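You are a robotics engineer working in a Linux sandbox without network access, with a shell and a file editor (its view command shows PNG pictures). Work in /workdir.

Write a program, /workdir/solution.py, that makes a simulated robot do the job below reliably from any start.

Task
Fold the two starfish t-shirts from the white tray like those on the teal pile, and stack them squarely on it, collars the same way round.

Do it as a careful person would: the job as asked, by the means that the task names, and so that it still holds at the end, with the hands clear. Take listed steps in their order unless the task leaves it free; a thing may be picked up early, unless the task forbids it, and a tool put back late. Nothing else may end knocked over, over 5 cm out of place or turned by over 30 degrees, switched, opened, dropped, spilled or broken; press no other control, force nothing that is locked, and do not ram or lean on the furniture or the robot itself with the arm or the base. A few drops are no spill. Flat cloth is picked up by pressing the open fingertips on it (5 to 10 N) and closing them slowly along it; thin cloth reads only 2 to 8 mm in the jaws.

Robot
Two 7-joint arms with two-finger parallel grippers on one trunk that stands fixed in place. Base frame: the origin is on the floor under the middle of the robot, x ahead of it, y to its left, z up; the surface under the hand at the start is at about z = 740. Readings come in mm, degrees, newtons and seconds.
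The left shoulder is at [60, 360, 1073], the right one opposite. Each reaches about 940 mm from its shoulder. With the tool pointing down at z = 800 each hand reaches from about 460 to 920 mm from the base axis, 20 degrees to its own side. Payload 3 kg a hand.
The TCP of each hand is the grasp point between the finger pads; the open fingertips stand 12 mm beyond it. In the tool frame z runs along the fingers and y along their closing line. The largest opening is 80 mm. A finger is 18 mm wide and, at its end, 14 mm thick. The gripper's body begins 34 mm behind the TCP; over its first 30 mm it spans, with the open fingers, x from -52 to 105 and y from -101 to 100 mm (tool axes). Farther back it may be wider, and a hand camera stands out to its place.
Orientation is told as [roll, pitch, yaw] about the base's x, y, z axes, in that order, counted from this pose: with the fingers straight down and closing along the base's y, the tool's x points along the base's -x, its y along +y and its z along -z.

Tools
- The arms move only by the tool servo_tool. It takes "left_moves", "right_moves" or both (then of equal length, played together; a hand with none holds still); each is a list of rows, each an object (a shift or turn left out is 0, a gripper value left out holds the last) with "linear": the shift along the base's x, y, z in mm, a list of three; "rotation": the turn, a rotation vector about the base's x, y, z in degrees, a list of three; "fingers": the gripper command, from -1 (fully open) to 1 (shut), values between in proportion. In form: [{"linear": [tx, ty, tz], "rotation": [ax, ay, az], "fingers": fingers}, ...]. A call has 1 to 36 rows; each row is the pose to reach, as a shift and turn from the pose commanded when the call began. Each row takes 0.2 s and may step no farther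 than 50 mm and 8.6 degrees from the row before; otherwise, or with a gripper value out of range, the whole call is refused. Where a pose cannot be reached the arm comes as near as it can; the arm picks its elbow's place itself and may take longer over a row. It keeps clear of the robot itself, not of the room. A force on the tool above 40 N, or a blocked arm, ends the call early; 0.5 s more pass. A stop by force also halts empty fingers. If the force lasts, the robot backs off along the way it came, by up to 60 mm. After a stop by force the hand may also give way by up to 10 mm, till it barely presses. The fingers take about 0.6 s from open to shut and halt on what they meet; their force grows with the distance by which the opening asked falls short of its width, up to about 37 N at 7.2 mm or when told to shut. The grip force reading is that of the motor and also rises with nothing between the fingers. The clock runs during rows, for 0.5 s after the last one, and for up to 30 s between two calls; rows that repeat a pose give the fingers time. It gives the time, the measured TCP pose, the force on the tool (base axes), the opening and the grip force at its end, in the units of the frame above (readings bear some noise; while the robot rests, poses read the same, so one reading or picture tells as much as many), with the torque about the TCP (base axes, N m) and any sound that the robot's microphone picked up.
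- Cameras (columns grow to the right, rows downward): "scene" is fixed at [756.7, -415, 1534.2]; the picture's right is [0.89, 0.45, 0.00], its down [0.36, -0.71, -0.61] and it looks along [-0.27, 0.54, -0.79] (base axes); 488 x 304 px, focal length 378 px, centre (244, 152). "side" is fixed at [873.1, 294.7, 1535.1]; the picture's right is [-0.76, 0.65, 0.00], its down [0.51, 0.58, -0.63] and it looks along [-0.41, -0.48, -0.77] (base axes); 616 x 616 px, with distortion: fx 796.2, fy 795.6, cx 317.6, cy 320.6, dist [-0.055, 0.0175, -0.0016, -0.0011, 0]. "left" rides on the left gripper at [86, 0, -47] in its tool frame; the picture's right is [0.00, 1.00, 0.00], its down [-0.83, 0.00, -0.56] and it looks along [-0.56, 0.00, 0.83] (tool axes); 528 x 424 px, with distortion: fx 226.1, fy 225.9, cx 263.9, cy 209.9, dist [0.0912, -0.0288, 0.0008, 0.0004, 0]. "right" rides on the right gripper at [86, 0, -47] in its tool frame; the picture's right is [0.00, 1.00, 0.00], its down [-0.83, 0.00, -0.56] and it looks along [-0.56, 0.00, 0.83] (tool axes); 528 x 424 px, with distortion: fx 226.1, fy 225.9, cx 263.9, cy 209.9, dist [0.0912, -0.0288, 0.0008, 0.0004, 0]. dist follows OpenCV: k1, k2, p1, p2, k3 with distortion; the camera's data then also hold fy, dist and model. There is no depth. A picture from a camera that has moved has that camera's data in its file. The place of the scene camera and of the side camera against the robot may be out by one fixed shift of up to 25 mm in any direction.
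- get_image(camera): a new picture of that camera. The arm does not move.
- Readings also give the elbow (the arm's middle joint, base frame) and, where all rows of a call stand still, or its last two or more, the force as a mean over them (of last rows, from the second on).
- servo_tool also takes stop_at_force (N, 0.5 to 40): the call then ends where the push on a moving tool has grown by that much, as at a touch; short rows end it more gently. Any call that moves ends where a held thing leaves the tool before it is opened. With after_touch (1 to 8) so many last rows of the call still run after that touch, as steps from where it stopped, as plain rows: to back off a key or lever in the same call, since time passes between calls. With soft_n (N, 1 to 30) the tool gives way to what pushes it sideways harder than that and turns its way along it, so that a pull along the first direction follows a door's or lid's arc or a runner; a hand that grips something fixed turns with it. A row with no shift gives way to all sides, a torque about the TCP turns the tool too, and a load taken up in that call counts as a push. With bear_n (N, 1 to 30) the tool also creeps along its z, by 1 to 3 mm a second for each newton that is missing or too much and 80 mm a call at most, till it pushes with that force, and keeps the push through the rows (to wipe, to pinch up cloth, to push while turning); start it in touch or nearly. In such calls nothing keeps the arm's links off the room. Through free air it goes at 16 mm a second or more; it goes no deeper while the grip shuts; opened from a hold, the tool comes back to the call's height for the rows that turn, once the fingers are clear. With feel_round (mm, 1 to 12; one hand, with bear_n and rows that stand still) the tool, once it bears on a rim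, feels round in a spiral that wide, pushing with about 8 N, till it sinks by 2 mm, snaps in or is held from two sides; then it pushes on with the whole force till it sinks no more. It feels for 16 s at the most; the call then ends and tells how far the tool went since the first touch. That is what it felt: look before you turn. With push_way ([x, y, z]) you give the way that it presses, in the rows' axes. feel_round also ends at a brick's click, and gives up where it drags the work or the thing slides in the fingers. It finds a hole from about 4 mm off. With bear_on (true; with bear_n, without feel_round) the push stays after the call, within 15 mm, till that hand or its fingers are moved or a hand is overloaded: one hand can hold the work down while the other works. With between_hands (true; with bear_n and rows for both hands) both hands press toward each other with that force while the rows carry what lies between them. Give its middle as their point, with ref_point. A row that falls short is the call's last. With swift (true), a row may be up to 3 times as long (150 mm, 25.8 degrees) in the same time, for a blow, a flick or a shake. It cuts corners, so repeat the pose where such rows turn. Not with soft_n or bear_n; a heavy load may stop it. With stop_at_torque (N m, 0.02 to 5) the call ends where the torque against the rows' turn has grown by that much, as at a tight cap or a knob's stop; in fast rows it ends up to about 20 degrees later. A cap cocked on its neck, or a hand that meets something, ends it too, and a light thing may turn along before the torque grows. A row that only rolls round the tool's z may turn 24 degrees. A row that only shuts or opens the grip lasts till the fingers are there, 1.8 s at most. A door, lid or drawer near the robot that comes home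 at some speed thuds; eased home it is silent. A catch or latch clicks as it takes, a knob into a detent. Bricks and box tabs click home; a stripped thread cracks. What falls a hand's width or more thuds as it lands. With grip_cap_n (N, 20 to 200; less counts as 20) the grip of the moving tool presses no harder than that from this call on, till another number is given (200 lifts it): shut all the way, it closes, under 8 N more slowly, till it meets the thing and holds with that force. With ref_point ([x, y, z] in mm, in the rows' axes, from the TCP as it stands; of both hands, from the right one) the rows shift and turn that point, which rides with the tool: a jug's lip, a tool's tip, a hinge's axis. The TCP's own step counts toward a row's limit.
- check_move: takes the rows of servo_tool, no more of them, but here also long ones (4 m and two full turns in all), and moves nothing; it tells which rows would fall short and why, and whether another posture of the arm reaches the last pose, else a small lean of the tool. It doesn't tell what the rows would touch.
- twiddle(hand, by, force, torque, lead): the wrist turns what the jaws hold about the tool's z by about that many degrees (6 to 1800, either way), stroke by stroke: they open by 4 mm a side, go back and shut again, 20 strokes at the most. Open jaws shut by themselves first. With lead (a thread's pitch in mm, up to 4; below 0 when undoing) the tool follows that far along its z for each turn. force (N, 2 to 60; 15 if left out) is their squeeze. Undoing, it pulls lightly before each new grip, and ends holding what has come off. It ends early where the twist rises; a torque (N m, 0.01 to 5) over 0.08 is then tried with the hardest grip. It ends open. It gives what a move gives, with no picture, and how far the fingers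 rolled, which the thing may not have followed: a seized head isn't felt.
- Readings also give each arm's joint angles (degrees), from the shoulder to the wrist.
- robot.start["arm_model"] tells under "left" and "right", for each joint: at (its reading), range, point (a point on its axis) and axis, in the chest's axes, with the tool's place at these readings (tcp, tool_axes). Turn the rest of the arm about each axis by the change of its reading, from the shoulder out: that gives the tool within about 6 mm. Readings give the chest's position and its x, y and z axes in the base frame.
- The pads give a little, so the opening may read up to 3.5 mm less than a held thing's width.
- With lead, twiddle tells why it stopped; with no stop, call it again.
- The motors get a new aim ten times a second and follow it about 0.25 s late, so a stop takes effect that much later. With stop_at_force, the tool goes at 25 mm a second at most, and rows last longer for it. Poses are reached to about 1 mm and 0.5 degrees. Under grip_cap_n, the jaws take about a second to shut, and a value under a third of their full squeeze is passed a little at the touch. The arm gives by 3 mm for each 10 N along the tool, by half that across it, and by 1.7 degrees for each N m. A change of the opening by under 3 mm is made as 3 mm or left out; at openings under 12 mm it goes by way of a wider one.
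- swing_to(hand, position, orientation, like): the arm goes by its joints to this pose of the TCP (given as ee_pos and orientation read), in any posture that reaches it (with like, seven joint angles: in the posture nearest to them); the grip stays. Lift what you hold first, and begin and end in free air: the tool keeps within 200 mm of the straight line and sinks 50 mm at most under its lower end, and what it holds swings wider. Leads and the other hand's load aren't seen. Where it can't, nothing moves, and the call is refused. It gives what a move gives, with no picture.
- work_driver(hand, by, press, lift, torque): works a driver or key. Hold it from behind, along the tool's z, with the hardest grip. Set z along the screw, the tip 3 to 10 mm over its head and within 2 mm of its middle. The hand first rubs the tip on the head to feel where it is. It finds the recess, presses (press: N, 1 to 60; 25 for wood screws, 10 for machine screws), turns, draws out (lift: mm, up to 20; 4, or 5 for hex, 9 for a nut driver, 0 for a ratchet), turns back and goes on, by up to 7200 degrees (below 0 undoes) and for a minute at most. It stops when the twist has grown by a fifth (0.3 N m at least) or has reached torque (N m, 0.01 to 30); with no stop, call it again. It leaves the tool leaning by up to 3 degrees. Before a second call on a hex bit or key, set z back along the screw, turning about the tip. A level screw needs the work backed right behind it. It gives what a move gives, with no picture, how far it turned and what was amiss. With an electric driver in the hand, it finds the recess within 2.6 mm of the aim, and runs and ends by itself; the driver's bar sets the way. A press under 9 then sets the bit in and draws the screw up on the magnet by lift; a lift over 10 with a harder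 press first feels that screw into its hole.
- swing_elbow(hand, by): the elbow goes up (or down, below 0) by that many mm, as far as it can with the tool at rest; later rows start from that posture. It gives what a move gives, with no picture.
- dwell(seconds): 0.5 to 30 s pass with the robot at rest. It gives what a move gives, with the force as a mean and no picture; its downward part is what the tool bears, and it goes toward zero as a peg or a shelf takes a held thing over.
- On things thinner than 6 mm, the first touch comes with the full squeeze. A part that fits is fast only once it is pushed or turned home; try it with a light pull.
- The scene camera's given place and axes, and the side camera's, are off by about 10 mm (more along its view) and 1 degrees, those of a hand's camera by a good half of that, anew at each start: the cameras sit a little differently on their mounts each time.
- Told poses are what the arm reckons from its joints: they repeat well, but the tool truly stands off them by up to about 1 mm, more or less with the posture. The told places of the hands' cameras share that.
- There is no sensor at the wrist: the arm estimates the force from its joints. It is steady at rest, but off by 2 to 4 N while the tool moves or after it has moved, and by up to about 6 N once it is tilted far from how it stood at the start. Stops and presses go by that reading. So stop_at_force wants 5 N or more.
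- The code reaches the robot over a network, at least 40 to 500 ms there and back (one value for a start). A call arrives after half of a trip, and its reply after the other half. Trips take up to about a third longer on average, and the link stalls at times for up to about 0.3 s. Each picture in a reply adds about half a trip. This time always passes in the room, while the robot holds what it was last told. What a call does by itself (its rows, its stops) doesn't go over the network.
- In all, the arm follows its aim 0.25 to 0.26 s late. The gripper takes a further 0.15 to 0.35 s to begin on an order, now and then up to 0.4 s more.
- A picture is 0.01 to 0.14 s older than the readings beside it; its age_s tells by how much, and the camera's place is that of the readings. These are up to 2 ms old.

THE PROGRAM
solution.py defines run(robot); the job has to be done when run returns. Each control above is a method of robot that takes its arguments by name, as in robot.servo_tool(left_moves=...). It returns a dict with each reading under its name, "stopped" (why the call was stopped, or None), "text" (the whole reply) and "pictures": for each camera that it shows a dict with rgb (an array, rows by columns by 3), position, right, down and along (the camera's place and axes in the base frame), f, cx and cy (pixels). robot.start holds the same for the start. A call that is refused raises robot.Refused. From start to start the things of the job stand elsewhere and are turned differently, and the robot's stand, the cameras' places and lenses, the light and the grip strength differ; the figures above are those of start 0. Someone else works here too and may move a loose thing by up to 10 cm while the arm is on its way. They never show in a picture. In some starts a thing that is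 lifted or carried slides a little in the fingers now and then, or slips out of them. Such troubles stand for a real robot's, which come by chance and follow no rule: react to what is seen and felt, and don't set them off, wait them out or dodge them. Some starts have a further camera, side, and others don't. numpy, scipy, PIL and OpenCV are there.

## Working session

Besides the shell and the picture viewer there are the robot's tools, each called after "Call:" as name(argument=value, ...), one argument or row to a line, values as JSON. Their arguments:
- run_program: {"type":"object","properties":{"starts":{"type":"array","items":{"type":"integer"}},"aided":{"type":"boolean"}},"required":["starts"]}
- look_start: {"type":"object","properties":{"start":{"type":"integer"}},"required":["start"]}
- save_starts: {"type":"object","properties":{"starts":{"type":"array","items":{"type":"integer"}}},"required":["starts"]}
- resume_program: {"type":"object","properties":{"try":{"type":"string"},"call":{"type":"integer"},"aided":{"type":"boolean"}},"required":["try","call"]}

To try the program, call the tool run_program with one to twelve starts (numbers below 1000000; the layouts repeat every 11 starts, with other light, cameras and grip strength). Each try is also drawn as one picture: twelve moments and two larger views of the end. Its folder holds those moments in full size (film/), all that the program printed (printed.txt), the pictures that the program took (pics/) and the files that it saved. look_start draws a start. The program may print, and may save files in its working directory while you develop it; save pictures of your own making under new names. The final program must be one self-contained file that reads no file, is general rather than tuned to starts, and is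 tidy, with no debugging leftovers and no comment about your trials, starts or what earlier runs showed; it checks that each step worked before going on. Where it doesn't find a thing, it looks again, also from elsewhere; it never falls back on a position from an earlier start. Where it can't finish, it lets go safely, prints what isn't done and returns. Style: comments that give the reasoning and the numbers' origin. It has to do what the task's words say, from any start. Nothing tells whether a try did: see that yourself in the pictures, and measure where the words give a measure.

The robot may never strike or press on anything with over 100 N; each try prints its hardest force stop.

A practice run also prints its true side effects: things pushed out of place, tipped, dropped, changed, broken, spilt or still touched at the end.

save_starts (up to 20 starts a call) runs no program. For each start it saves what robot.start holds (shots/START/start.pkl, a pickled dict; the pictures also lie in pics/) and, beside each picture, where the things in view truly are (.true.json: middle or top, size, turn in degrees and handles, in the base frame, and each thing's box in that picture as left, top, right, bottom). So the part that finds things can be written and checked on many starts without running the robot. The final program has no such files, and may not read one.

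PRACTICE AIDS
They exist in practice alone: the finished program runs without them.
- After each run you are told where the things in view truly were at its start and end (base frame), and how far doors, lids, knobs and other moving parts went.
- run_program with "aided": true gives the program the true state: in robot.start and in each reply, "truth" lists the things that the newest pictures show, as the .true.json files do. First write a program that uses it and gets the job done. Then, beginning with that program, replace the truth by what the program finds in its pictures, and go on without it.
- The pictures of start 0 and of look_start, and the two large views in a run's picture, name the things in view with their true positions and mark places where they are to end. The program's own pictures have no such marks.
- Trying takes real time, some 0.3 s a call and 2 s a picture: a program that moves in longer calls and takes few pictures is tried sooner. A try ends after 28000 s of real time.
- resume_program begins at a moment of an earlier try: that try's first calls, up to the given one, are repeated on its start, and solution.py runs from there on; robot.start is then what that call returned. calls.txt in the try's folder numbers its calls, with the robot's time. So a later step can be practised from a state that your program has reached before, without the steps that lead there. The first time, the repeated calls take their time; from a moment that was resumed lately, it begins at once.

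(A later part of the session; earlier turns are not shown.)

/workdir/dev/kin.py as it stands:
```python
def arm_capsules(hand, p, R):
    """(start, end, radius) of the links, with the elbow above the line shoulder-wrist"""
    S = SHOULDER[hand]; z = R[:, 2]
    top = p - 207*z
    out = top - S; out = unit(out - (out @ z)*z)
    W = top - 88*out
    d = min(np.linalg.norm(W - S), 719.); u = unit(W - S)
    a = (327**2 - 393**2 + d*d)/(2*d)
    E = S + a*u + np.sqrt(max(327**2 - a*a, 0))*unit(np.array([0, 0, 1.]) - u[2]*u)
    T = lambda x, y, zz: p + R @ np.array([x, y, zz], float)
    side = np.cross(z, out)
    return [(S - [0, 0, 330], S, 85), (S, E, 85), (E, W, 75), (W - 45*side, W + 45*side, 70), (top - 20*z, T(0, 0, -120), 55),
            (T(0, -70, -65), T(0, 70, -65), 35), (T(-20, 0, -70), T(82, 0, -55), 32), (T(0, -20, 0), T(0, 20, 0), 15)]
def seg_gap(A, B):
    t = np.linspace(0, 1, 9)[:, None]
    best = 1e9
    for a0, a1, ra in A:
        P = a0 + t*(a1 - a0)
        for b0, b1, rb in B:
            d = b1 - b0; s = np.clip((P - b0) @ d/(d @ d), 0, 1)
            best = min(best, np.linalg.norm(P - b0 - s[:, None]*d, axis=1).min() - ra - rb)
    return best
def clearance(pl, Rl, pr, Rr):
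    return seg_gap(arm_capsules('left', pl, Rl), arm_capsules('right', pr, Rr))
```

```bash
cd /workdir; for i in 2 3 4 8 9 11; do echo "=== exp$i"; cat dev/exp$i.py; done; cat tmp/t2.py; cat dev/show.sh dev/mont.py dev/vis.py
```

```text
=== exp2
def near_yaw(h, p, yaw):
    az = heading(np.asarray(p)[:2] - SHOULDER[h][:2]) + (-45 if h == 'left' else 45)
    return az + wrap(yaw - az)

def pinch(A, goals, gap=30, rise=10, **kw):
    """goals: {hand: (xy, yaw)}"""
    A.play([{h: dict(p=at(g[0], 860), yaw=g[1], gap=gap) for h, g in goals.items()},
            {h: dict(p=at(g[0], TABLE+TIP+rise), yaw=g[1]) for h, g in goals.items()}], tag='down')
    A.play([{'n': 3, **{h: {} for h in goals}}, {h: dict(gap=0) for h in goals}], bear_n=7, tag='close', **kw)

def pair_goals(P, Q):
    if P[1] < Q[1]: P, Q = Q, P
    a = heading(P - Q)
    return {'left': (P, a + 180 - 360*(a > 0)), 'right': (Q, a)}

def hang_lay(A, goals, cy, depth, sign, x_end, more=120):
    P, Q = goals['left'][0], goals['right'][0]
    half = np.linalg.norm(P - Q)/2
    z = TABLE + depth + 25
    x0 = x_end - sign*(depth - 20)
    def both(x, z): return {'left': dict(p=[x, cy+half, z], yaw=-90), 'right': dict(p=[x, cy-half, z], yaw=90)}
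    A.play([{h: dict(p=A.p[h]+[0, 0, 120]) for h in HANDS}, both(x0, z)], tag='up')
    A.pic('left')
    h0 = half; half += more/2
    A.play([both(x0, z)], step=5, stop_at_force=5, tag='stretch')
    A.pic('side')
    f = (A.last['right_wrist_force'][1] - A.last['left_wrist_force'][1])/2
    half = (A.p['left'][1] - A.p['right'][1])/2 - max(0, f - 1)/0.33/2
    print('span', 2*h0, '->', 2*half, 'f', f)
    A.play([both(x0 + sign*20, z-70), both(x0 + sign*0.45*depth, TABLE+0.4*depth), both(x_end - sign*60, 790), both(x_end, 765)], tag='lay')
    A.play([{'left': dict(gap=30), 'right': dict(gap=30)}, {h: dict(p=A.p[h]+[sign*10, 0, 100]) for h in HANDS}], tag='let go')

def look(A, c):
    A.play([{'left': dict(p=[450, 250, 1000], yaw=-45), 'right': dict(**look_pose('right', c, 520), gap=80)}], tag='look')
    return A.pic('right')

def run(robot):
    A = Arms(robot); edge = 50; cy = -170
    goals = pair_goals(np.array([622., 0]), np.array([492., -252]))
    print(goals)
    pinch(A, goals)
    hang_lay(A, goals, cy, 400, 1, 690)
    pic = look(A, [520, cy])
    t = A.truth['blue t-shirt']; C = np.array(t['own_corners'])[:, :2]; N = np.array(t['neck'][:2])
    P = cloth_points(pic, True, edge, np.array(t['centre'][:2]))
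    u = unit(N - C[:2].mean(0)); v = np.array([-u[1], u[0]])
    G = []
    for s in (115, -115):
        m = np.abs((P - N) @ v - s) < 4
        G.append(N + s*v + u*(((P[m] - N) @ u).max() - 6))
    # the near point goes to the left hand
    G.sort(key=lambda g: g[0])
    a = heading(G[0] - G[1])
    goals = {'left': (G[0], near_yaw('left', G[0], a + 180)), 'right': (G[1], near_yaw('right', G[1], a))}
    print(goals)
    for h in HANDS:
        print(robot.check_move(**{h+'_moves': [dict(linear=(at(goals[h][0], 760)-A.p[h]).tolist(), rotation=Rot.from_matrix(rot_of([0,0,goals[h][1]]) @ A.R[h].T).as_rotvec(degrees=True).tolist())]})['text'])
=== exp3
def pinch(A, goals, gap=30, rise=10, hover=830):
    A.play([{h: dict(p=at(g[0], hover), yaw=g[1], gap=gap) for h, g in goals.items()},
            {h: dict(p=at(g[0], TABLE+TIP+rise), yaw=g[1]) for h, g in goals.items()}], tag='down')
    A.play([{'n': 3, **{h: {} for h in goals}}, {h: dict(gap=0) for h in goals}], bear_n=7, tag='close')

def look(A, c, h=480):
    A.play([{'left': dict(p=[420, 150, 950], yaw=-45), 'right': dict(**look_pose('right', c, h), gap=80)}], tag='look', turn=8.5, step=49)
    return A.pic('right')

def arc(A, goals, ends, z_end, height=0.75, n=8):
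    legs = []
    for k in range(1, n+1):
        a = np.pi*k/n; leg = {}
        for h, (p, yaw) in goals.items():
            r = np.linalg.norm(ends[h] - p)/2; t = (1 - np.cos(a))/2
            leg[h] = dict(p=at(p + t*(ends[h] - p), 756 + t*(z_end - 756) + height*r*np.sin(a)), yaw=yaw)
        legs.append(leg)
    A.play(legs, tag='arc', step=49)

def let_go(A, hands, gap=30, up=80):
    A.play([{'n': 2, **{h: dict(gap=gap) for h in hands}}, {h: dict(p=A.p[h]+[0, 0, up]) for h in hands}], tag='let go')

def run(robot):
    A = Arms(robot); edge = 50; th = -15.; c = np.array([505., -175.]); u = way(th); v = way(th+90)
    def relay(L, Rr, s0, s1, via):
        a = heading(Rr - L)
        pinch(A, {'left': (L, a), 'right': (Rr, (a+180) % 360)} if via else {'left': (L, th-90), 'right': (Rr, th+90)})
        half = np.linalg.norm(L - Rr)/2
        def both(s, z, w=None, t=th, cc=c):
            uu, vv = way(t), way(t+90); w = half if w is None else w
            return {'left': dict(p=at(cc + s*uu + w*vv, z), yaw=t-90), 'right': dict(p=at(cc + s*uu - w*vv, z), yaw=t+90)}
        first = [both(0, 950, t=a+70, cc=(L+Rr)/2-[0, 60]), both(0, 1110, t=25, cc=np.array([580., -120]))] if via else [both(100, 900), both(-30, 1100)]
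        A.play(first + [both(s0, 1140)], tag='up')
        A.play([both(s0, 1140, half+40)], step=4, stop_at_force=5, tag='stretch')
        f = abs((np.array(A.last['right_wrist_force']) - A.last['left_wrist_force'])[:2] @ v)/2
        half = np.linalg.norm(A.p['left'] - A.p['right'])/2 - 5
        print('span', 2*half, f)
        A.pic('side'); A.pic('left')
        k = s1 - s0
        A.play([both(s0 + .08*k, 1060), both(s0 + .46*k, 890), both(s0 + .84*k, 790), both(s1, 765)], tag='lay')
        let_go(A, HANDS)
        pic = look(A, c)
        pose, q = fit_flat(cloth_points(pic, True, edge, c)); print('fit', pose, q)
        return pose, q
    L, Rr = np.array([456., 2.]), np.array([710., -52.]); a = heading(Rr - L)
    A.play([{'right': dict(p=[690, -110, 950], yaw=85, gap=30), 'left': dict(p=[430, 130, 950], yaw=a)}], tag='pre')
    A.play([{'right': dict(p=at(Rr, 850), yaw=a+180), 'left': dict(p=at(L, 850), yaw=a)}], tag='pre')
    pose, q = relay(L, Rr, 225, -160, True)
    if q < .93:
        pose, q = relay(frame_pts(pose, [112, 328]), frame_pts(pose, [-112, 328]), -220, 150, False)
    th = pose[2]; F = lambda x, y: frame_pts(pose, [x, y]); W = 85
    A.play([{'right': dict(p=[660, -150, 980], yaw=80, gap=30)}, {'right': dict(p=at(F(203, 262), 900), yaw=wrap(th)+180)}], tag='pre')
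    for s in (1, -1):
        goals = {'left': (F(139*s, 12), wrap(th)), 'right': (F(203*s, 262), wrap(th) + 180)}
        ends = {'left': F((2*W - 139 + 7)*s, 12), 'right': F((2*W - 203 + 7)*s, 262)}
        pinch(A, goals)
        arc(A, goals, ends, 766)
        A.pic('side')
        let_go(A, HANDS)
    A.play([{'left': dict(p=[380, 50, 900], yaw=-30), 'right': dict(p=[600, -250, 1000], yaw=80)}], tag='off')
    pic = look(A, c)
    P = cloth_points(pic, True, edge, c); u = way(th); v = way(th+90)
    S, T = (P - pose[:2]) @ u + 180, (P - pose[:2]) @ v
    mid = (np.percentile(T, 1) + np.percentile(T, 99))/2; m = np.abs(T - mid) < 20
    hem, top = S[m].min(), S.max(); print('strip', np.percentile(T, [0, 1, 99, 100]), hem, top)
    goals = {'left': (F(mid, hem + 8), wrap(th) - 90)}
    A.play([{'right': dict(p=[560, -480, 1050], yaw=60), 'left': dict(p=at(goals['left'][0], 850), yaw=goals['left'][1])}], tag='pre')
    pinch(A, goals)
    arc(A, goals, {'left': F(mid, top - 25)}, 775, n=12, height=0.65)
    A.pic('side')
    let_go(A, ['left'])
    pic = look(A, F(0, 270), 400)
    P = cloth_points(pic, True, edge, c, 755)
    S, T = (P - pose[:2]) @ u + 180, (P - pose[:2]) @ v
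    mid = (np.percentile(T, 1) + np.percentile(T, 99))/2; m = np.abs(T - mid) < 20
    fold, top = S[m].min(), S.max(); print('packet', np.percentile(T, [0, 1, 99, 100]), fold, top)
    yaw = wrap(th) + 90; g = F(mid, fold + 12); length = top - fold
    pinch(A, {'right': (g, yaw)}, gap=50, rise=25, hover=850)
    A.play([{'right': dict(p=at(g + 20*u, 830))}, {'right': dict(p=at(g + 90*u, 930))}, {'right': dict(p=at(g + 150*u, 1010))}], tag='lift')
    A.pic('side'); A.pic('right')
    pc, ph = np.array([459., -843.]), -4.; d = way(ph); R0 = rot_of([0, 0, ph - 90])
    A.play([{'right': dict(p=[540, -550, 1010], yaw=(yaw + ph - 90)/2)}, {'right': dict(p=at(pc + 110*d, 1000), R=R0)}], tag='carry')
    A.pic('right')
    A.play([{'right': dict(p=at(pc + 95*d, 965), R=R0)}, {'right': dict(p=at(pc + 20*d, 915), R=tipped(R0, d, 12))},
            {'right': dict(p=at(pc - 45*d, 850), R=tipped(R0, d, 25))}, {'right': dict(p=at(pc - 80*d, 806), R=tipped(R0, d, 35))}], tag='place', step=30)
    A.pic('right')
    A.play([{'n': 3, 'right': dict(gap=45)}, {'right': dict(p=A.p['right'] + at(-50*d, 60))}], tag='let go')
    A.play([{'right': dict(**look_pose('right', pc, 330), gap=80)}], tag='look')
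    A.pic('right'); print(A.truth)
    A.play([{'right': look_pose('right', pc + [-60, 220], 150, -75, 0)}], tag='look')
    A.pic('right')
=== exp4
def pinch(A, goals, gap=30, rise=8, hover=830, n=4):
    A.play([{h: dict(p=at(g[0], hover), R=g[1], gap=gap) for h, g in goals.items()},
            {h: dict(p=at(g[0], TABLE+TIP+rise)) for h, g in goals.items()}], tag='down')
    A.play([{'n': n, **{h: {} for h in goals}}, {h: dict(gap=0) for h in goals}], bear_n=7, tag='close')

def look(A, c, h=480):
    A.play([{'left': dict(p=[420, 130, 950], yaw=-45, gap=30), 'right': dict(**look_pose('right', c, h), gap=80)}], tag='look', turn=8.5, step=49)
    return A.pic('right')

def arc(A, goals, ends, z_end, height=0.75, n=8):
    legs = []
    for k in range(1, n+1):
        a = np.pi*k/n; leg = {}
        for h, (p, R) in goals.items():
            r = np.linalg.norm(ends[h] - p)/2; t = (1 - np.cos(a))/2
            q = at(p + t*(ends[h] - p), 756 + t*(z_end - 756) + height*r*np.sin(a))
            leg[h] = dict(p=q, R=lean(h, q, R, 708))
        legs.append(leg)
    A.play(legs, tag='arc', step=49)

def let_go(A, hands, gap=30, up=80):
    A.play([{h: dict(gap=gap) for h in hands}, {h: dict(p=A.p[h]+[0, 0, up]) for h in hands}], tag='let go')
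Y = lambda a: rot_of([0, 0, a])
def run(robot):
    A = Arms(robot); edge = 50; th = 0.; c = np.array([495., -190.]); u = way(th); v = way(th+90)
    L, Rr = np.array([688., -115.]), np.array([612., -355.]); a = heading(L - Rr) - 90
    A.play([{'right': dict(p=at(Rr, 900), yaw=a+90, gap=30), 'left': dict(p=at(L+[0, 40], 900), yaw=a-90)}], tag='pre')
    pinch(A, {'left': (L, Y(a-90)), 'right': (Rr, Y(a+90))})
    half = np.linalg.norm(L - Rr)/2
    def both(s, z, w=None, t=th, cc=c):
        uu, vv = way(t), way(t+90); w = half if w is None else w
        return {'left': dict(p=at(cc + s*uu + w*vv, z), yaw=t-90), 'right': dict(p=at(cc + s*uu - w*vv, z), yaw=t+90)}
    s0, s1 = -215, 160
    A.play([both(100, 900, t=-12, cc=c-[0, 30]), both(-30, 1080), both(s0, 1125)], tag='up')
    A.play([both(s0, 1125, half+30)], step=3, stop_at_force=5, tag='stretch')
    half = np.linalg.norm(A.p['left'] - A.p['right'])/2 - 3
    A.pic('side')
    k = s1 - s0
    A.play([both(s0 + .08*k, 1050), both(s0 + .46*k, 885), both(s0 + .84*k, 790), both(s1, 765)], tag='lay')
    let_go(A, HANDS)
    P = cloth_points(look(A, c), True, edge, c)
    pose, q = fit_flat(P); print('fit', pose, q)
    th = wrap(pose[2]); u = way(th); v = way(th+90); F = lambda x, y: frame_pts(pose, [x, y]); W = 85
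    for s in (1, -1):
        S, T = (P - pose[:2]) @ u + 180, s*((P - pose[:2]) @ v)
        hem = S[np.abs(T - 125) < 8].min(); xh = T[np.abs(S - hem - 18) < 5].max() - 13
        m = S > 215; k = np.argmax(np.where(m, T + 0.3*S, -1e9)); tip = np.array([T[k], S[k]])
        near = np.hypot(T - tip[0], S - tip[1]) < 45; g = tip + 20*unit(np.array([T[near].mean(), S[near].mean()]) - tip)
        print('hem', hem, xh, 'sleeve', tip, g)
        goals = {'left': (F(xh*s, hem + 16), tipped(Y(th), u, 8)), 'right': (F(g[0]*s, g[1]), tipped(Y(th + 180), -u, 8))}
        ends = {'left': F((2*W - xh + 3)*s, hem + 16), 'right': F((2*W - g[0] + 5)*s, g[1])}
        A.play([{'right': dict(p=[660, -250, 980], yaw=85, gap=30)}, {'right': dict(p=at(goals['right'][0], 850), R=goals['right'][1]), 'left': dict(p=at(goals['left'][0], 850), R=goals['left'][1])}], tag='pre')
        pinch(A, goals)
        arc(A, goals, ends, 766)
        let_go(A, HANDS)
        A.play([{'left': dict(p=[380, 50, 900], yaw=-30), 'right': dict(p=[620, -280, 1000], yaw=80)}], tag='off')
        P = cloth_points(look(A, c), True, edge, c)
    S, T = (P - pose[:2]) @ u + 180, (P - pose[:2]) @ v
    m = np.abs(S - S.min() - 25) < 8; lo, hi = T[m].min(), T[m].max(); top = S.max()
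    print('strip', np.percentile(T, [0, 1, 99, 100]), lo, hi, S.min(), top)
    goals, ends = {}, {}
    for h, x, s in (('left', hi - 18, 1), ('right', lo + 18, -1)):
        hem = S[np.abs(T - x) < 6].min()
        goals[h] = (F(x, hem + 14), lean(h, at(F(x, hem + 14), 756), tipped(Y(th - 90*s), -s*v, 8))); ends[h] = F(x, top - 28)
    A.play([{h: dict(p=at(goals[h][0] + s*25*v + 25*u, 850), R=goals[h][1], gap=34) for h, s in (('left', 1), ('right', -1))}], tag='pre')
    pinch(A, goals, gap=34, rise=12, n=6)
    A.pic('side')
    arc(A, goals, ends, 778, n=12, height=0.6)
    A.pic('side')
    let_go(A, HANDS)
    A.play([{'left': dict(p=[560, 20, 900], yaw=-70)}], tag='off')
    P = cloth_points(look(A, F(0, 270), 400), True, edge, c, 752)
    S, T = (P - pose[:2]) @ u + 180, (P - pose[:2]) @ v
    mid = (np.percentile(T, 1) + np.percentile(T, 99))/2; m = np.abs(T - mid) < 20
    fold, top = S[m].min(), S.max(); print('packet', np.percentile(T, [0, 1, 99, 100]), fold, top)
    yaw = th + 90; g = F(mid, fold + 16)
    pinch(A, {'right': (g, Y(yaw))}, gap=50, rise=18, hover=850, n=9)
    A.pic('right')
    A.play([{'right': dict(p=at(g + 20*u, 830))}, {'right': dict(p=at(g + 90*u, 930))}, {'right': dict(p=at(g + 150*u, 1010))}], tag='lift')
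    A.pic('side'); A.pic('right')
    pc, ph = np.array([457., -842.]), -4.; d = way(ph); R0 = rot_of([0, 0, ph - 90])
    A.play([{'right': dict(p=[540, -550, 1010], yaw=(yaw + ph - 90)/2)}, {'right': dict(p=at(pc + 110*d, 1000), R=R0)}], tag='carry')
    A.pic('right')
    A.play([{'right': dict(p=at(pc + 95*d, 965), R=R0)}, {'right': dict(p=at(pc + 20*d, 915), R=tipped(R0, d, 12))},
            {'right': dict(p=at(pc - 45*d, 850), R=tipped(R0, d, 25))}, {'right': dict(p=at(pc - 80*d, 806), R=tipped(R0, d, 35))}], tag='place', step=30)
    A.pic('right')
    A.play([{'right': dict(gap=45)}, {'right': dict(p=A.p['right'] + at(-50*d, 60))}], tag='let go')
    A.play([{'right': dict(**look_pose('right', pc, 330), gap=80)}], tag='look')
    A.pic('right')
    A.play([{'right': look_pose('right', pc + [-60, 220], 150, -75, 0)}], tag='look')
    A.pic('right')
=== exp8
GAP, INSIDE, TILT = 46, 36, 12
def run(robot):
    A = Arms(robot); edge = 50; th = -3.; u = way(th); v = way(th+90); c = np.array([600., -200.])
    P = cloth_points(robot.start['pictures']['right'], True, edge, c, 752)
    S, T = (P - c) @ u, (P - c) @ v
    mid = (np.percentile(T, 1) + np.percentile(T, 99))/2; m = np.abs(T - mid) < 20
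    fold, top = S[m].min(), S.max()
    yaw = th + 90; R = tipped(Y(yaw), u, TILT)
    g = c + mid*v + (fold + INSIDE - GAP/2 - 12*np.sin(np.radians(TILT)))*u
    A.play([{'right': dict(p=at(g, 850), R=R, gap=GAP)}], tag='pre')
    pinch(A, {'right': (g, R)}, gap=GAP, rise=16, hover=850, n=7)
    pc, ph = np.array([457., -842.]), -4.; d = way(ph); y1 = ph + 90
    e = g + 150*u; f = pc + 100*d
    glide(A, 'right', [(0, A.p['right'], yaw, TILT), (.4, at(g + 15*u, 810), yaw, 20), (.8, at(g + 70*u, 895), yaw, 20), (1.2, at(g + 130*u, 950), yaw, 15),
        (1.6, at(e + .07*(f-e), 985), yaw, 15), (2.0, at(e + .3*(f-e), 995), yaw, 15), (2.6, at(e + .75*(f-e), 995), y1, 15), (3.0, at(e + .95*(f-e), 992), y1, 15), (3.4, at(f, 975), y1, 15),
        (3.8, at(pc + 60*d, 935), y1, 20), (4.4, at(pc - 20*d, 870), y1, 30), (5.0, at(pc - 72*d, 820), y1, 38), (5.4, at(pc - 84*d, 806), y1, 40)])
    A.pic('right')
    A.play([{'right': dict(gap=45)}, {'right': dict(p=A.p['right'] + at(-50*d, 60))}], tag='let go')
    A.play([{'right': dict(**look_pose('right', pc, 330), gap=80)}], tag='look')
    A.pic('right')
    A.play([{'right': look_pose('right', pc + [0, 230], 140, -90, -15)}], tag='look')
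    A.pic('right')
=== exp9
def run(robot):
    A = Arms(robot); edge = 50; th = -3.; u = way(th); v = way(th+90); c = np.array([510., -195.])
    P = cloth_points(robot.start['pictures']['right'], True, edge, c, 748)
    S, T = (P - c) @ u, (P - c) @ v
    top, hem = S.max(), S.min()
    m = np.abs(S - top + 50) < 8; lo, hi = T[m].min(), T[m].max()
    m = np.abs(S - hem - 25) < 8; mid = (T[m].min() + T[m].max())/2
    print('strip', top, hem, lo, hi, mid)
    G, ends = {}, {}
    for h, s in (('left', 1), ('right', -1)):
        x = (lo + hi)/2 + s*61
        e = S[np.abs(T - x) < 6].max() - 16
        G[h] = c + x*v + e*u; ends[h] = c + (mid + s*61)*v + (hem + top - e + 4)*u
    print(G, ends)
    for tl in (14, 17, 20, 23):
        goals = {h: (G[h], tipped(Y(th - 90*s), -s*v, tl)) for h, s in (('left', 1), ('right', -1))}
        pre = {h: (at(goals[h][0] + s*25*v, 850), goals[h][1]) for h, s in (('left', 1), ('right', -1))}
        if check(A, [pre, {h: (at(G[h], 830), goals[h][1]) for h in HANDS}, {h: (at(G[h], 756), goals[h][1]) for h in HANDS},
                     {h: (at((G[h]+ends[h])/2, 870), goals[h][1]) for h in HANDS}, {h: (at(ends[h], 778), goals[h][1]) for h in HANDS}]): break
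    print('tilt', tl)
    A.play([{h: dict(p=pre[h][0], R=pre[h][1], gap=38) for h in HANDS}], tag='pre')
    pinch(A, goals, gap=38, rise=14, n=6)
    A.pic('side'); A.pic('left')
    arc(A, goals, ends, 776, n=12, height=0.6)
    A.pic('side')
    let_go(A, HANDS, gap=38)
    A.play([{'left': dict(p=[400, 60, 900], yaw=-70)}], tag='off')
    look(A, [420, -200], 350)
    A.play([{'right': look_pose('right', [420, -400], 140, 90, -15)}], tag='look')
    A.pic('right')
=== exp11
GAP, INSIDE, TILT = 44, 34, 12
def run(robot):
    A = Arms(robot); edge = 50; th = 178.; u = way(th); v = way(th+90); c = np.array([420., -195.])
    A.play([{'right': dict(p=[707, -704, 900], yaw=-90, gap=40)}, {'right': dict(p=[707, -704, 772])}, {'n': 4, 'right': dict(gap=0)},
            {'right': dict(p=[842, -640, 773])}, {'n': 3, 'right': dict(gap=40)}, {'right': dict(p=[820, -640, 900])}], tag='tray')
    fold, mid = -87., -5.
    yaw = th - 90; R = tipped(Y(yaw), u, TILT)
    g = c + mid*v + (fold + INSIDE - GAP/2 - 12*np.sin(np.radians(TILT)))*u
    A.play([{'right': dict(p=at(g, 880), R=R, gap=GAP)}], tag='pre')
    pinch(A, {'right': (g, R)}, gap=GAP, rise=16, hover=850, n=6)
    pc, ph = np.array([457., -842.]), -4.; d = way(ph); y1 = ph - 90
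    Lt = 130; P0 = g + Lt*u; P1 = pc + 270*d; a = heading(P1 - P0)
    keys = []; t = 0
    def key(P, hd, z, dt, tilt=TILT):
        nonlocal t; t += dt; keys.append((t, at(P + Lt*way(hd), z), hd + 90, tilt))
    key(P0, -2, 757, 0)
    key(P0, -2 + (a+2)/3, 764, .5); key(P0, -2 + (a+2)*2/3, 764, .4); key(P0 + .03*(P1-P0), a, 764, .4)
    key(P0 + .5*(P1-P0), a, 764, 1.6); key(P0 + .97*(P1-P0), a, 764, 1.6)
    for k in (1, 2, 3, 4): key(P1, a + (ph - 180 - a)*k/4, 764, .5)
    glide2(A, 'right', keys, 'drag')
    A.pic('right'); A.pic('side')
    glide2(A, 'right', [(0, A.p['right'], y1, TILT), (.4, at(pc + 135*d, 810), y1, 15), (.8, at(pc + 115*d, 850), y1, 20), (1.4, at(pc + 50*d, 850), y1, 20), (2.0, at(pc - 20*d, 830), y1, 20), (2.6, at(pc - 70*d, 808), y1, 15), (3.0, at(pc - 86*d, 803), y1, 12)], 'climb')
    A.pic('right')
    A.play([{'right': dict(gap=45)}, {'right': dict(p=A.p['right'] + at(-30*d, 60))}], tag='let go')
    A.play([{'right': dict(**look_pose('right', pc, 330), gap=80)}], tag='look')
    A.pic('right')
    A.play([{'right': look_pose('right', pc + [0, 200], 160, -90, -10)}], tag='look')
    A.pic('right')
import sys, glob, json, time; sys.path.insert(0,'dev')
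from vis import load
exec(''.join(open(f).read() for f in ('src/p0.py','src/p1.py','src/p2.py','dev/dbg.py')))
ims=[]
jobs=[([x for x in sorted(glob.glob(f'runs/005_start{k}/pics/*right.png')) if '/000_' not in x][0],'teal',775) for k in (0,2,5,6,8,9)]
jobs+=[('runs/014_start5/pics/123_right.png','blue',758),('runs/017_start5/pics/139_right.png','blue',798),('runs/015_start5/pics/134_right.png','blue',798),('runs/016_start5/pics/135_right.png','blue',798)]
for f,c,z in jobs:
    v=TopView(load(f),z); pt=v.patch(c,0); pk=Packet(pt); m=pt.middle
    box=pk.frame.world(np.array([(1,1),(-1,1),(-1,-1),(1,-1)])*[pk.width/2,pk.length/2])
    b=(m[0]-140,m[0]+140,m[1]-140,m[1]+140)
    a=cv2.resize(dbg_draw(v,box=b)[:138,:138],None,fx=2.6,fy=2.6,interpolation=cv2.INTER_CUBIC)
    o=cv2.resize(dbg_draw(v,pt,marks=box,box=b)[:138,:138],None,fx=2.6,fy=2.6,interpolation=cv2.INTER_NEAREST)
    ims.append(np.vstack([a,o]))
    print(f,pk.frame.origin.round(),round(pk.frame.angle,1),round(pk.width),round(pk.length),round(pk.fill,3),round(pk.overhang))
cv2.imwrite('tmp/a.png',np.vstack([np.hstack(ims[i:i+5]) for i in range(0,len(ims),5)]))
#!/bin/bash
cd /workdir; d=$(ls -d runs/* | sort | tail -1); date; echo $d
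grep -v -e 'T orange' -e 'T t-shirt' $d/printed.txt | cut -c1-200 | head -${3:-80}; python3 dev/mont.py ${1:-4} ${2:-380} $d
import sys, glob, cv2, numpy as np, os
def mont(files, out, cols=3, h=424, label=True):
    ims=[]
    for f in files:
        im=cv2.imread(f)
        im=cv2.resize(im,(int(round(im.shape[1]*h/im.shape[0])),h),interpolation=cv2.INTER_AREA if im.shape[0]>h else cv2.INTER_CUBIC)
        if label: cv2.putText(im,os.path.basename(f)[:-4],(3,14),0,0.5,(0,255,255),1)
        ims.append(im)
    rows=[np.hstack(ims[i:i+cols]) for i in range(0,len(ims),cols)]
    W=max(r.shape[1] for r in rows)
    cv2.imwrite(out,np.vstack([np.pad(r,((0,0),(0,W-r.shape[1]),(0,0))) for r in rows]))
if __name__=='__main__':
    cols=int(sys.argv[1]); h=int(sys.argv[2]); files=[]
    for a in sys.argv[3:]:
        files+= [f for f in sorted(glob.glob(a+'/pics/*.png')) if '/000_' not in f] if os.path.isdir(a) else [a]
    mont(files,'/workdir/tmp/a.png',cols,h)
import json, cv2, numpy as np
def load(png):
    d=json.load(open(png[:-4]+'.json'))
    d={k:(np.array(v,float) if isinstance(v,list) else v) for k,v in d.items()}
    d['rgb']=cv2.imread(png)[:,:,::-1].copy()
    return d
def project(pic, P):
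    Q=np.asarray(P,float)-pic['position']
    x,y,z=Q@pic['right'],Q@pic['down'],Q@pic['along']
    zz=np.maximum(z,1e-3); x=x/zz; y=y/zz
    k1,k2,p1,p2,k3=pic.get('dist',np.zeros(5))
    r2=np.minimum(x*x+y*y,2.6); g=1+k1*r2+k2*r2*r2+k3*r2**3
    xd=x*g+2*p1*x*y+p2*(r2+2*x*x); yd=y*g+p1*(r2+2*y*y)+2*p2*x*y
    u=pic['f']*xd+pic['cx']; v=pic.get('fy',pic['f'])*yd+pic['cy']
    u=np.where(z>1,u,-1e4)
    return np.stack([u,v],-1)
def ortho(pic,z=740,x0=150,x1=1050,y0=-1250,y1=500,res=2.0):
    xs=np.arange(x0,x1,res); ys=np.arange(y0,y1,res)
    X,Y=np.meshgrid(xs,ys,indexing='ij')
    uv=project(pic,np.stack([X,Y,np.full_like(X,z)],-1)).astype(np.float32)
    return cv2.remap(pic['rgb'],uv[...,0],uv[...,1],cv2.INTER_CUBIC)
def grid(im,x0,y0,res,step=100):
    im=im.copy()
    for x in range(int(np.ceil(x0/step))*step,int(x0+im.shape[0]*res),step):
        r=int((x-x0)/res); im[r,::4]=(255,255,0); cv2.putText(im,str(x),(0,r),0,0.35,(255,255,0),1)
    for y in range(int(np.ceil(y0/step))*step,int(y0+im.shape[1]*res),step):
        c=int((y-y0)/res); im[::4,c]=(255,255,0); cv2.putText(im,str(y),(c,10),0,0.35,(255,255,0),1)
    return im
```

```bash
cd /workdir; cat dev/exp1.py; cat runs/006_start5/printed.txt | grep -v 'T orange' | grep -v 'T t-shirt' | cut -c1-230 | head -70; cat tmp/dry.py | head -60
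```

```text
def pinch(A, goals, mode, gap=45, sink=1.0):
    """goals: {hand: (xy, closing heading)}"""
    yaws = {h: jaw_yaw(h, g[0], g[1]) for h, g in goals.items()}
    A.fly([{h: dict(p=at(g[0], 840), yaw=yaws[h], gap=gap) for h, g in goals.items()}], tag='hover')
    if mode == 'pos':
        z = TABLE + TIP - sink
        A.play([{h: dict(p=at(g[0], z+12), yaw=yaws[h]) for h, g in goals.items()},
                {'n': 2, **{h: dict(p=at(g[0], z)) for h, g in goals.items()}}], tag='down')
        A.play([{'n': 6, **{h: dict(gap=0, slow=True) for h in goals}}, {'n': 2}], tag='close')
    else:
        A.play([{h: dict(p=at(g[0], TABLE+TIP+10), yaw=yaws[h]) for h, g in goals.items()}], tag='down')
        A.play([{'n': 3, **{h: {} for h in goals}}, {'n': 6, **{h: dict(gap=0, slow=True) for h in goals}}, {'n': 2}], bear_n=7, tag='close')
    return yaws

def run(robot):
    print(os.getcwd())
    A = Arms(robot)
    T = {o['name']: o for o in robot.start['truth']}
    edge = T['blue gift tray']['centre'][1] - 290
    tray = T['t-shirt tray']; tc = np.array(tray['centre'][:2]); ta = tray['yaw'] + 90
    variant = int(round(abs(tc[1]))) % 2
    mode = ['pos', 'bear'][variant]
    print('edge', edge, 'mode', mode)
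    cy = min(-100, edge - 230)
    # slide the tray
    g = tc + 95*way(ta) + 93*way(ta-90)
    A.fly([{'right': dict(p=at(g, 900), yaw=ta, gap=40), 'left': dict(p=[450, 200, 1100], yaw=0)}], tag='tray')
    A.play([{'right': dict(p=at(g, 772))}, {'n': 4, 'right': dict(gap=0)}], tag='tray')
    legs = []
    for c, a in (((tc[0], edge-480), ta), ((650, edge-600), -45), ((800, edge-660), -90)):
        legs.append({'right': dict(p=at(np.array(c) + 95*way(a) + 93*way(a-90), 773), yaw=a)})
    A.play(legs, tag='slide')
    A.play([{'n': 3, 'right': dict(gap=40)}, {'right': dict(p=A.p['right']+[0, 0, 130])}], tag='off')
    # pick blue
    b = np.array(T['blue t-shirt']['centre'][:2]) - [15, 0]
    yw = jaw_yaw('right', b, heading(b-SHOULDER['right'][:2])+90)
    A.fly([{'right': dict(p=at(b, 930), yaw=yw, gap=50)}], tag='blue')
    A.play([{'right': dict(p=at(b, 812), yaw=yw)}, {'n': 5, 'right': dict(gap=0)}], tag='blue')
    A.pic('right')
    holder = 'right'; hy = {'right': 0.}
    for it, length in enumerate((380, 560)):
        free = OTHER[holder]; side = -1 if holder == 'right' else 1
        spot = np.array([480., cy - side*60])
        A.play([{holder: dict(p=A.p[holder]+[0, 0, 120], yaw=hy[holder])},
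                {holder: dict(p=at(spot, TABLE+length+30), yaw=hy[holder]),
                 free: dict(p=at(spot - [0, side*380], 1050), R=rot_of([0, -25, side*75]), gap=80)}], tag='lift')
        A.pic(free)
        A.play([{holder: dict(p=at(spot + [0, side*30], TABLE+length-130), yaw=hy[holder])},
                {holder: dict(p=at(spot + [0, side*280], TABLE+length-270), yaw=hy[holder]),
                 free: look_pose(free, spot - [0, side*60], 420, side*60, 15)}], tag='lay')
        pic = A.pic(free)
        P = cloth_points(pic, True, edge, spot)
        d = unit(spot - A.p[holder][:2]); s = P @ d
        tip = P[s > s.max() - 6].mean(0)
        inner = P[np.linalg.norm(P - tip, axis=1) < 50].mean(0)
        u = unit(inner - tip); gp = tip + 18*u
        print('tip', tip, 'grip', gp)
        hy.update(pinch(A, {free: (gp, heading(u))}, mode))
        if it == 0:
            A.play([{'n': 4, holder: dict(gap=60), free: dict(p=A.p[free]+[0, 0, 30])},
                    {holder: dict(p=A.p[holder]+[0, side*80, 150])}], tag='let go')
            holder = free
    # stretch
    mid = np.array([700., cy]); 
    mid = np.array([600., cy])
    A.play([{free: dict(p=A.p[free]+[0, 0, 100])}, {'left': dict(p=at(mid+[0, 190], 1150), yaw=hy['left']), 'right': dict(p=at(mid-[0, 190], 1150), yaw=hy['right'])}], tag='up')
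    A.pic('side'); A.pic('left')
    A.play([{'left': dict(p=at(mid+[0, 330], 1150)), 'right': dict(p=at(mid-[0, 330], 1150))}], step=10, stop_at_force=6, tag='stretch')
    A.pic('side'); A.pic('left')
    half = (A.p['left'][1] - A.p['right'][1])/2 - 8
    print('span', 2*half+16)
    def both(x, z): return {'left': dict(p=[x, cy+half, z], yaw=hy['left']), 'right': dict(p=[x, cy-half, z], yaw=hy['right'])}
    A.play([both(330, 1100), both(360, 960), both(500, 830), both(680, 775)], tag='lay')
    A.play([{'n': 4, 'left': dict(gap=40), 'right': dict(gap=40)}, {h: dict(p=A.p[h]+[0, 0, 100]) for h in HANDS}], tag='let go')
    A.fly([{'left': dict(p=[450, 250, 1100], yaw=0, gap=80), 'right': dict(**look_pose('right', [520, cy], 520), gap=80)}], tag='look')
    A.pic('right')
    C = np.array(A.truth['blue t-shirt']['own_corners'])[2:, :2]; cen = np.array(A.truth['blue t-shirt']['centre'][:2])
    if C[0, 1] < C[1, 1]: C = C[::-1]
    goals = {}
    for h, c in zip(HANDS, C):
        u = unit(cen - c); goals[h] = (c + 15*u, heading(u))
    hy = pinch(A, goals, mode)
    A.play([{h: dict(p=A.p[h]+[0, 0, 100]) for h in HANDS}, {'left': dict(p=at(mid+[0, 170], 1200), yaw=hy['left']), 'right': dict(p=at(mid-[0, 170], 1200), yaw=hy['right'])}], tag='up')
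    A.play([{'left': dict(p=at(mid+[0, 330], 1200)), 'right': dict(p=at(mid-[0, 330], 1200))}], step=10, stop_at_force=6, tag='stretch')
    A.pic('side'); A.pic('left')
    half = (A.p['left'][1] - A.p['right'][1])/2 - 8
    print('span', 2*half+16)
    A.play([both(300, 1170), both(330, 1030), both(500, 860), both(700, 770)], tag='lay')
    A.play([{'n': 4, 'left': dict(gap=40), 'right': dict(gap=40)}, {h: dict(p=A.p[h]+[0, 0, 100]) for h in HANDS}], tag='let go')
    A.fly([{'left': dict(p=[450, 250, 1100], yaw=0, gap=80), 'right': dict(**look_pose('right', [520, cy], 520), gap=80)}], tag='look')
    A.pic('right')
/workdir/runs/006_start5
edge 50.0 mode pos
tray       n=3 t=1.5 dt=1.5 real=2 | l [449.8, 199.5, 1099.9] err=1 F=[0.7, -0.7, -0.4] gap=80.0 | r [591.1, -201.0, 899.9] err=0 F=[-1.1, 1.6, -1.1] gap=40.0 
tray       n=7 t=4.6 dt=3.1 real=21 | r [591.3, -200.8, 771.9] err=0 F=[-1.6, 1.9, 0.7] gap=2.9 
slide      n=22 t=9.7 dt=5.1 real=18 | r [706.2, -704.7, 772.5] err=1 F=[-1.0, 0.2, 0.8] gap=2.9 
off        n=6 t=12.2 dt=2.5 real=21 | r [706.1, -705.0, 903.4] err=1 F=[0.1, 1.7, 1.6] gap=39.8 
blue       n=6 t=14.2 dt=2.0 real=2 | r [765.8, -72.1, 929.9] err=1 F=[2.4, 0.7, 1.2] gap=49.9 
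blue       n=8 t=21.7 dt=7.5 real=91 | r [764.2, -72.4, 811.9] err=1 F=[-1.4, 2.7, 1.8] gap=6.6 
   T blue t-shirt [779.0, -71.0, 768.0] [[827.0, -49.0, 742.0], [815.0, -109.0, 741.0], [794.0, -151.0, 741.0], [749.0, -42.0, 741.0]] [795.0, -129.0, 768.0] 0.2 831.0
lift       n=13 t=25.3 dt=3.6 real=44 | l [481.0, 259.2, 1049.4] err=1 F=[-1.3, -1.3, 0.2] gap=80.0 | r [480.5, -119.7, 1149.1] err=1 F=[-1.1, 2.4, 0.2] gap=6.5 
   T blue t-shirt [491.0, -118.0, 1054.0] [[536.0, -94.0, 939.0], [551.0, -142.0, 934.0], [494.0, -150.0, 999.0], [411.0, -105.0, 960.0]] [516.0, -156.0, 1059.0] 0.17 1164.0
lay        n=13 t=29.8 dt=4.5 real=50 | l [516.3, -120.1, 1092.6] err=2 F=[-1.5, -1.0, 0.0] gap=80.0 | r [480.3, -398.9, 851.1] err=2 F=[-0.4, 2.0, -0.4] gap=6.5 
   T blue t-shirt [484.0, -347.0, 778.0] [[511.0, -223.0, 751.0], [547.0, -246.0, 742.0], [494.0, -338.0, 741.0], [384.0, -264.0, 742.0]] [505.0, -418.0, 755.0] 0.25 865.0
tip [ 516.77777778 -231.44444444] grip [ 522.00509915 -248.66870383]
hover      n=4 t=33.1 dt=3.3 real=35 | l [521.0, -248.4, 840.2] err=1 F=[-0.6, 0.5, -1.4] gap=45.0 
down       n=4 t=34.6 dt=1.5 real=20 | l [523.9, -250.9, 759.5] err=9 F=[-0.7, 0.1, 12.3] gap=44.6 
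close      n=8 t=42.8 dt=8.2 real=136 | l [524.1, -252.6, 760.0] err=2 F=[-2.0, -2.1, 10.9] gap=7.3 
let go     n=8 t=45.2 dt=2.4 real=38 | l [522.2, -249.3, 781.5] err=9 F=[0.0, 0.1, -1.4] gap=3.8 | r [480.1, -479.8, 1000.9] err=1 F=[-2.1, 1.0, -0.7] gap=60.2 
lift       n=13 t=49.3 dt=4.1 real=46 | l [479.9, -241.3, 1329.2] err=2 F=[0.4, 1.6, -0.2] gap=3.8 | r [480.2, -619.2, 1049.8] err=1 F=[-1.5, 1.8, -1.1] gap=80.0 
   T blue t-shirt [487.0, -247.0, 1116.0] [[566.0, -245.0, 1277.0], [509.0, -282.0, 1244.0], [483.0, -190.0, 980.0], [498.0, -160.0, 982.0]] [466.0, -289.0, 959.0] 0.13 1332.0
lay        n=13 t=53.7 dt=4.4 real=24 | l [480.0, 40.6, 1030.0] err=1 F=[0.4, -0.1, -0.7] gap=3.8 | r [515.1, -240.9, 1092.1] err=2 F=[-1.3, 1.4, 3.4] gap=80.0 
   T blue t-shirt [480.0, -24.0, 835.0] [[553.0, 85.0, 971.0], [519.0, 1.0, 935.0], [476.0, -27.0, 741.0], [474.0, 11.0, 741.0]] [427.0, -156.0, 747.0] 0.24 1034.0
tip [ 466.52631579 -167.47368421] grip [ 467.0471379  -149.48122067]
hover      n=4 t=56.3 dt=2.6 real=16 | r [467.0, -148.0, 840.8] err=2 F=[0.2, 2.2, 0.0] gap=45.0 
down       n=4 t=57.8 dt=1.5 real=14 | r [468.1, -148.7, 754.7] err=4 F=[-3.1, 0.7, 10.7] gap=44.9 
close      n=8 t=65.5 dt=7.7 real=70 | r [468.6, -147.8, 755.1] err=1 F=[-3.2, 3.1, 10.5] gap=8.6 
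up         n=12 t=68.7 dt=3.2 real=44 | l [599.3, 7.1, 1150.8] err=3 F=[-1.2, -6.3, -1.1] gap=4.1 | r [598.1, -370.0, 1145.9] err=5 F=[-1.3, 8.6, -1.1] gap=3.1 
   T blue t-shirt [605.0, -186.0, 1076.0] [[616.0, 21.0, 1063.0], [666.0, -11.0, 1059.0], [630.0, -294.0, 977.0], [554.0, -245.0, 938.0]] [588.0, -374.0, 1137.0] 0.25 1155.0
   T blue t-shirt [607.0, -186.0, 1076.0] [[616.0, 21.0, 1063.0], [665.0, -10.0, 1060.0], [639.0, -293.0, 979.0], [570.0, -247.0, 935.0]] [588.0, -374.0, 1137.0] 0.25 1155.0
stretch    n=15 t=70.7 dt=2.0 real=15 | l [599.6, 11.4, 1151.5] err=139 F=[-1.2, -8.8, 0.5] gap=4.0 | r [598.7, -373.5, 1147.0] err=137 F=[-0.9, 11.2, 1.6] gap=3.2 stopped in row 2 (right hand): the force on the tool changed by as
     >> ["stopped in row 2 (right hand): the force on the tool changed by as much as was asked; the commanded pose now lies on the row's line, as far along as the tool got"]
   T blue t-shirt [604.0, -186.0, 1077.0] [[603.0, 23.0, 1060.0], [653.0, -10.0, 1057.0], [639.0, -293.0, 980.0], [561.0, -244.0, 940.0]] [587.0, -375.0, 1137.0] 0.25 1156.0
   T blue t-shirt [604.0, -186.0, 1077.0] [[604.0, 23.0, 1060.0], [652.0, -10.0, 1057.0], [638.0, -293.0, 980.0], [560.0, -245.0, 940.0]] [587.0, -375.0, 1137.0] 0.25 1156.0
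span 384.9
lay        n=21 t=76.2 dt=5.5 real=55 | l [680.1, 4.6, 774.9] err=0 F=[-3.4, -2.8, -0.9] gap=3.8 | r [680.5, -366.0, 774.4] err=2 F=[-0.1, 7.1, 1.4] gap=3.0 
let go     n=7 t=79.4 dt=3.2 real=29 | l [680.5, 7.4, 873.2] err=3 F=[0.1, 0.8, -1.8] gap=39.8 | r [679.7, -367.2, 873.6] err=2 F=[-1.3, 1.2, -0.4] gap=40.0 
look       n=4 t=82.0 dt=2.6 real=3 | l [450.2, 250.4, 1100.5] err=1 F=[-0.4, 0.5, -0.5] gap=79.9 | r [582.1, -179.8, 1184.0] err=0 F=[-0.6, 1.9, 2.3] gap=80.0 
   T blue t-shirt [631.0, -202.0, 748.0] [[623.0, 6.0, 747.0], [628.0, -27.0, 741.0], [554.0, -309.0, 741.0], [466.0, -250.0, 749.0]] [659.0, -382.0, 750.0] 0.52 770.0
hover      n=6 t=84.3 dt=2.3 real=2 | l [471.2, -106.9, 911.9] err=157 F=[-0.8, -0.2, 0.7] gap=44.9 | r [565.9, -277.2, 897.3] err=61 F=[-0.1, 1.8, 1.1] gap=45.0 
     >> ['left hand out of reach, approached as far as the arm can: row 5 (row 5: the arm would meet the other arm; short by 63.0 mm and 8.0 degrees)']
down       n=7 t=87.2 dt=2.9 real=3 | l [471.8, -112.4, 906.3] err=205 F=[-0.5, 0.1, -0.2] gap=44.9 | r [565.5, -280.9, 871.3] err=121 F=[-1.7, 2.7, -1.0] gap=45.0 
     >> ['left hand out of reach, approached as far as the arm can: row 1 (row 1: the arm would meet the other arm; short by 33.0 mm and 3.0 degrees)']
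close      n=8 t=89.8 dt=2.6 real=2 | l [471.9, -112.3, 906.3] err=0 F=[-0.5, 0.1, -0.2] gap=0.0 | r [565.4, -281.2, 870.8] err=1 F=[-1.4, 2.2, -1.3] gap=0.0 
up         n=9 t=93.1 dt=3.3 real=3 | l [599.0, -11.7, 1200.3] err=2 F=[-2.1, 1.5, -0.2] gap=0.0 | r [599.8, -349.9, 1200.1] err=0 F=[-0.7, 2.8, 0.7] gap=0.0 
stretch    n=17 t=101.1 dt=8.0 real=7 | l [601.2, 150.9, 1200.0] err=2 F=[-0.8, -1.5, 0.7] gap=0.0 | r [599.9, -510.0, 1199.9] err=0 F=[-1.0, 4.3, -0.6] gap=0.0 
   T blue t-shirt [631.0, -202.0, 748.0] [[623.0, 6.0, 747.0], [628.0, -27.0, 741.0], [554.0, -309.0, 741.0], [466.0, -250.0, 749.0]] [659.0, -382.0, 750.0] 0.52 770.0
   T blue t-shirt [631.0, -202.0, 748.0] [[623.0, 6.0, 747.0], [628.0, -27.0, 741.0], [554.0, -309.0, 741.0], [466.0, -250.0, 749.0]] [659.0, -382.0, 750.0] 0.52 770.0
span 660.9
lay        n=22 t=107.7 dt=6.6 real=12 | l [700.4, 141.5, 770.9] err=1 F=[-1.2, -0.7, -2.6] gap=0.0 | r [699.7, -503.8, 769.6] err=1 F=[-2.0, 1.5, -0.6] gap=0.0 
let go     n=7 t=111.2 dt=3.5 real=14 | l [699.9, 141.8, 869.3] err=2 F=[-1.8, 0.1, -1.6] gap=40.0 | r [700.0, -502.3, 869.2] err=2 F=[-1.0, 3.1, 0.7] gap=40.0 
look       n=5 t=113.8 dt=2.6 real=2 | l [450.4, 249.2, 1100.0] err=1 F=[1.0, 0.7, 0.3] gap=80.0 | r [583.1, -181.3, 1184.3] err=2 F=[-1.2, 1.2, 1.0] gap=80.0 
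   T blue t-shirt [631.0, -202.0, 748.0] [[623.0, 6.0, 747.0], [628.0, -27.0, 741.0], [554.0, -309.0, 741.0], [466.0, -250.0, 749.0]] [659.0, -382.0, 750.0] 0.52 770.0
import sys; sys.path.insert(0,'/workdir/dev'); sys.path.insert(0,'/workdir')
import numpy as np, vis
import solution as S
exec(open('/workdir/dev/kin.py').read(), S.__dict__)
from scipy.spatial.transform import Rotation as Rot
class R:
    def __init__(s):
        s.p={'left':np.array([420,150,950.]),'right':np.array([567,-174,1144.])}
        s.R={'left':S.rot_of([0,0,-45]),'right':S.rot_of([0,22,0])}; s.t=0; s.start=s.rep()
    def rep(s):
        d=dict(time_s=round(s.t,1),stopped=None,text='time_s')
        for h in s.p:
            d[h+'_ee_pos']=s.p[h].round(1).tolist(); d[h+'_orientation']=Rot.from_matrix(s.R[h]@S.R_DOWN.T).as_euler('xyz',degrees=True).tolist()
            d[h+'_wrist_force']=[0,0,0]; d[h+'_finger_gap']=30
        return d
    def servo_tool(s,**k):
        n=len(k.get('left_moves') or k['right_moves']); p0=dict(s.p); R0=dict(s.R); c=1e9; yy={h:[] for h in s.p}
        for i in range(n):
            for h in s.p:
                if h+'_moves' in k:
                    r=k[h+'_moves'][i]; s.p[h]=p0[h]+r['linear']; s.R[h]=Rot.from_rotvec(r['rotation'],degrees=True).as_matrix()@R0[h]
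            c=min(c,S.clearance(s.p['left'],s.R['left'],s.p['right'],s.R['right']))
        print('   clearance %.0f'%c, [round(S.wrist_gap(h,s.p[h],s.R[h])) for h in s.p]); s.t+=0.2*n+.5
        return s.rep()
    def get_image(s,camera): return dict(pictures={camera:None})
def cp(*a):
    M=np.zeros((500,600),np.uint8); import cv2
    cv2.fillPoly(M,[((S.frame_pts([495,-190,0],S.OUTLINE)-[S.X0,S.Y0])/2)[:,::-1].astype(np.int32)],1)
    cp.n+=1; P=np.argwhere(M)*2.+[S.X0,S.Y0]
    if cp.n>=2: P=P[P[:,1]<-190+88]
    if cp.n>=3: P=P[P[:,1]>-190-88]
    if cp.n>=4: P=P[P[:,0]>485]
    return P
cp.n=0; S.cloth_points=cp
S.run(R())
```

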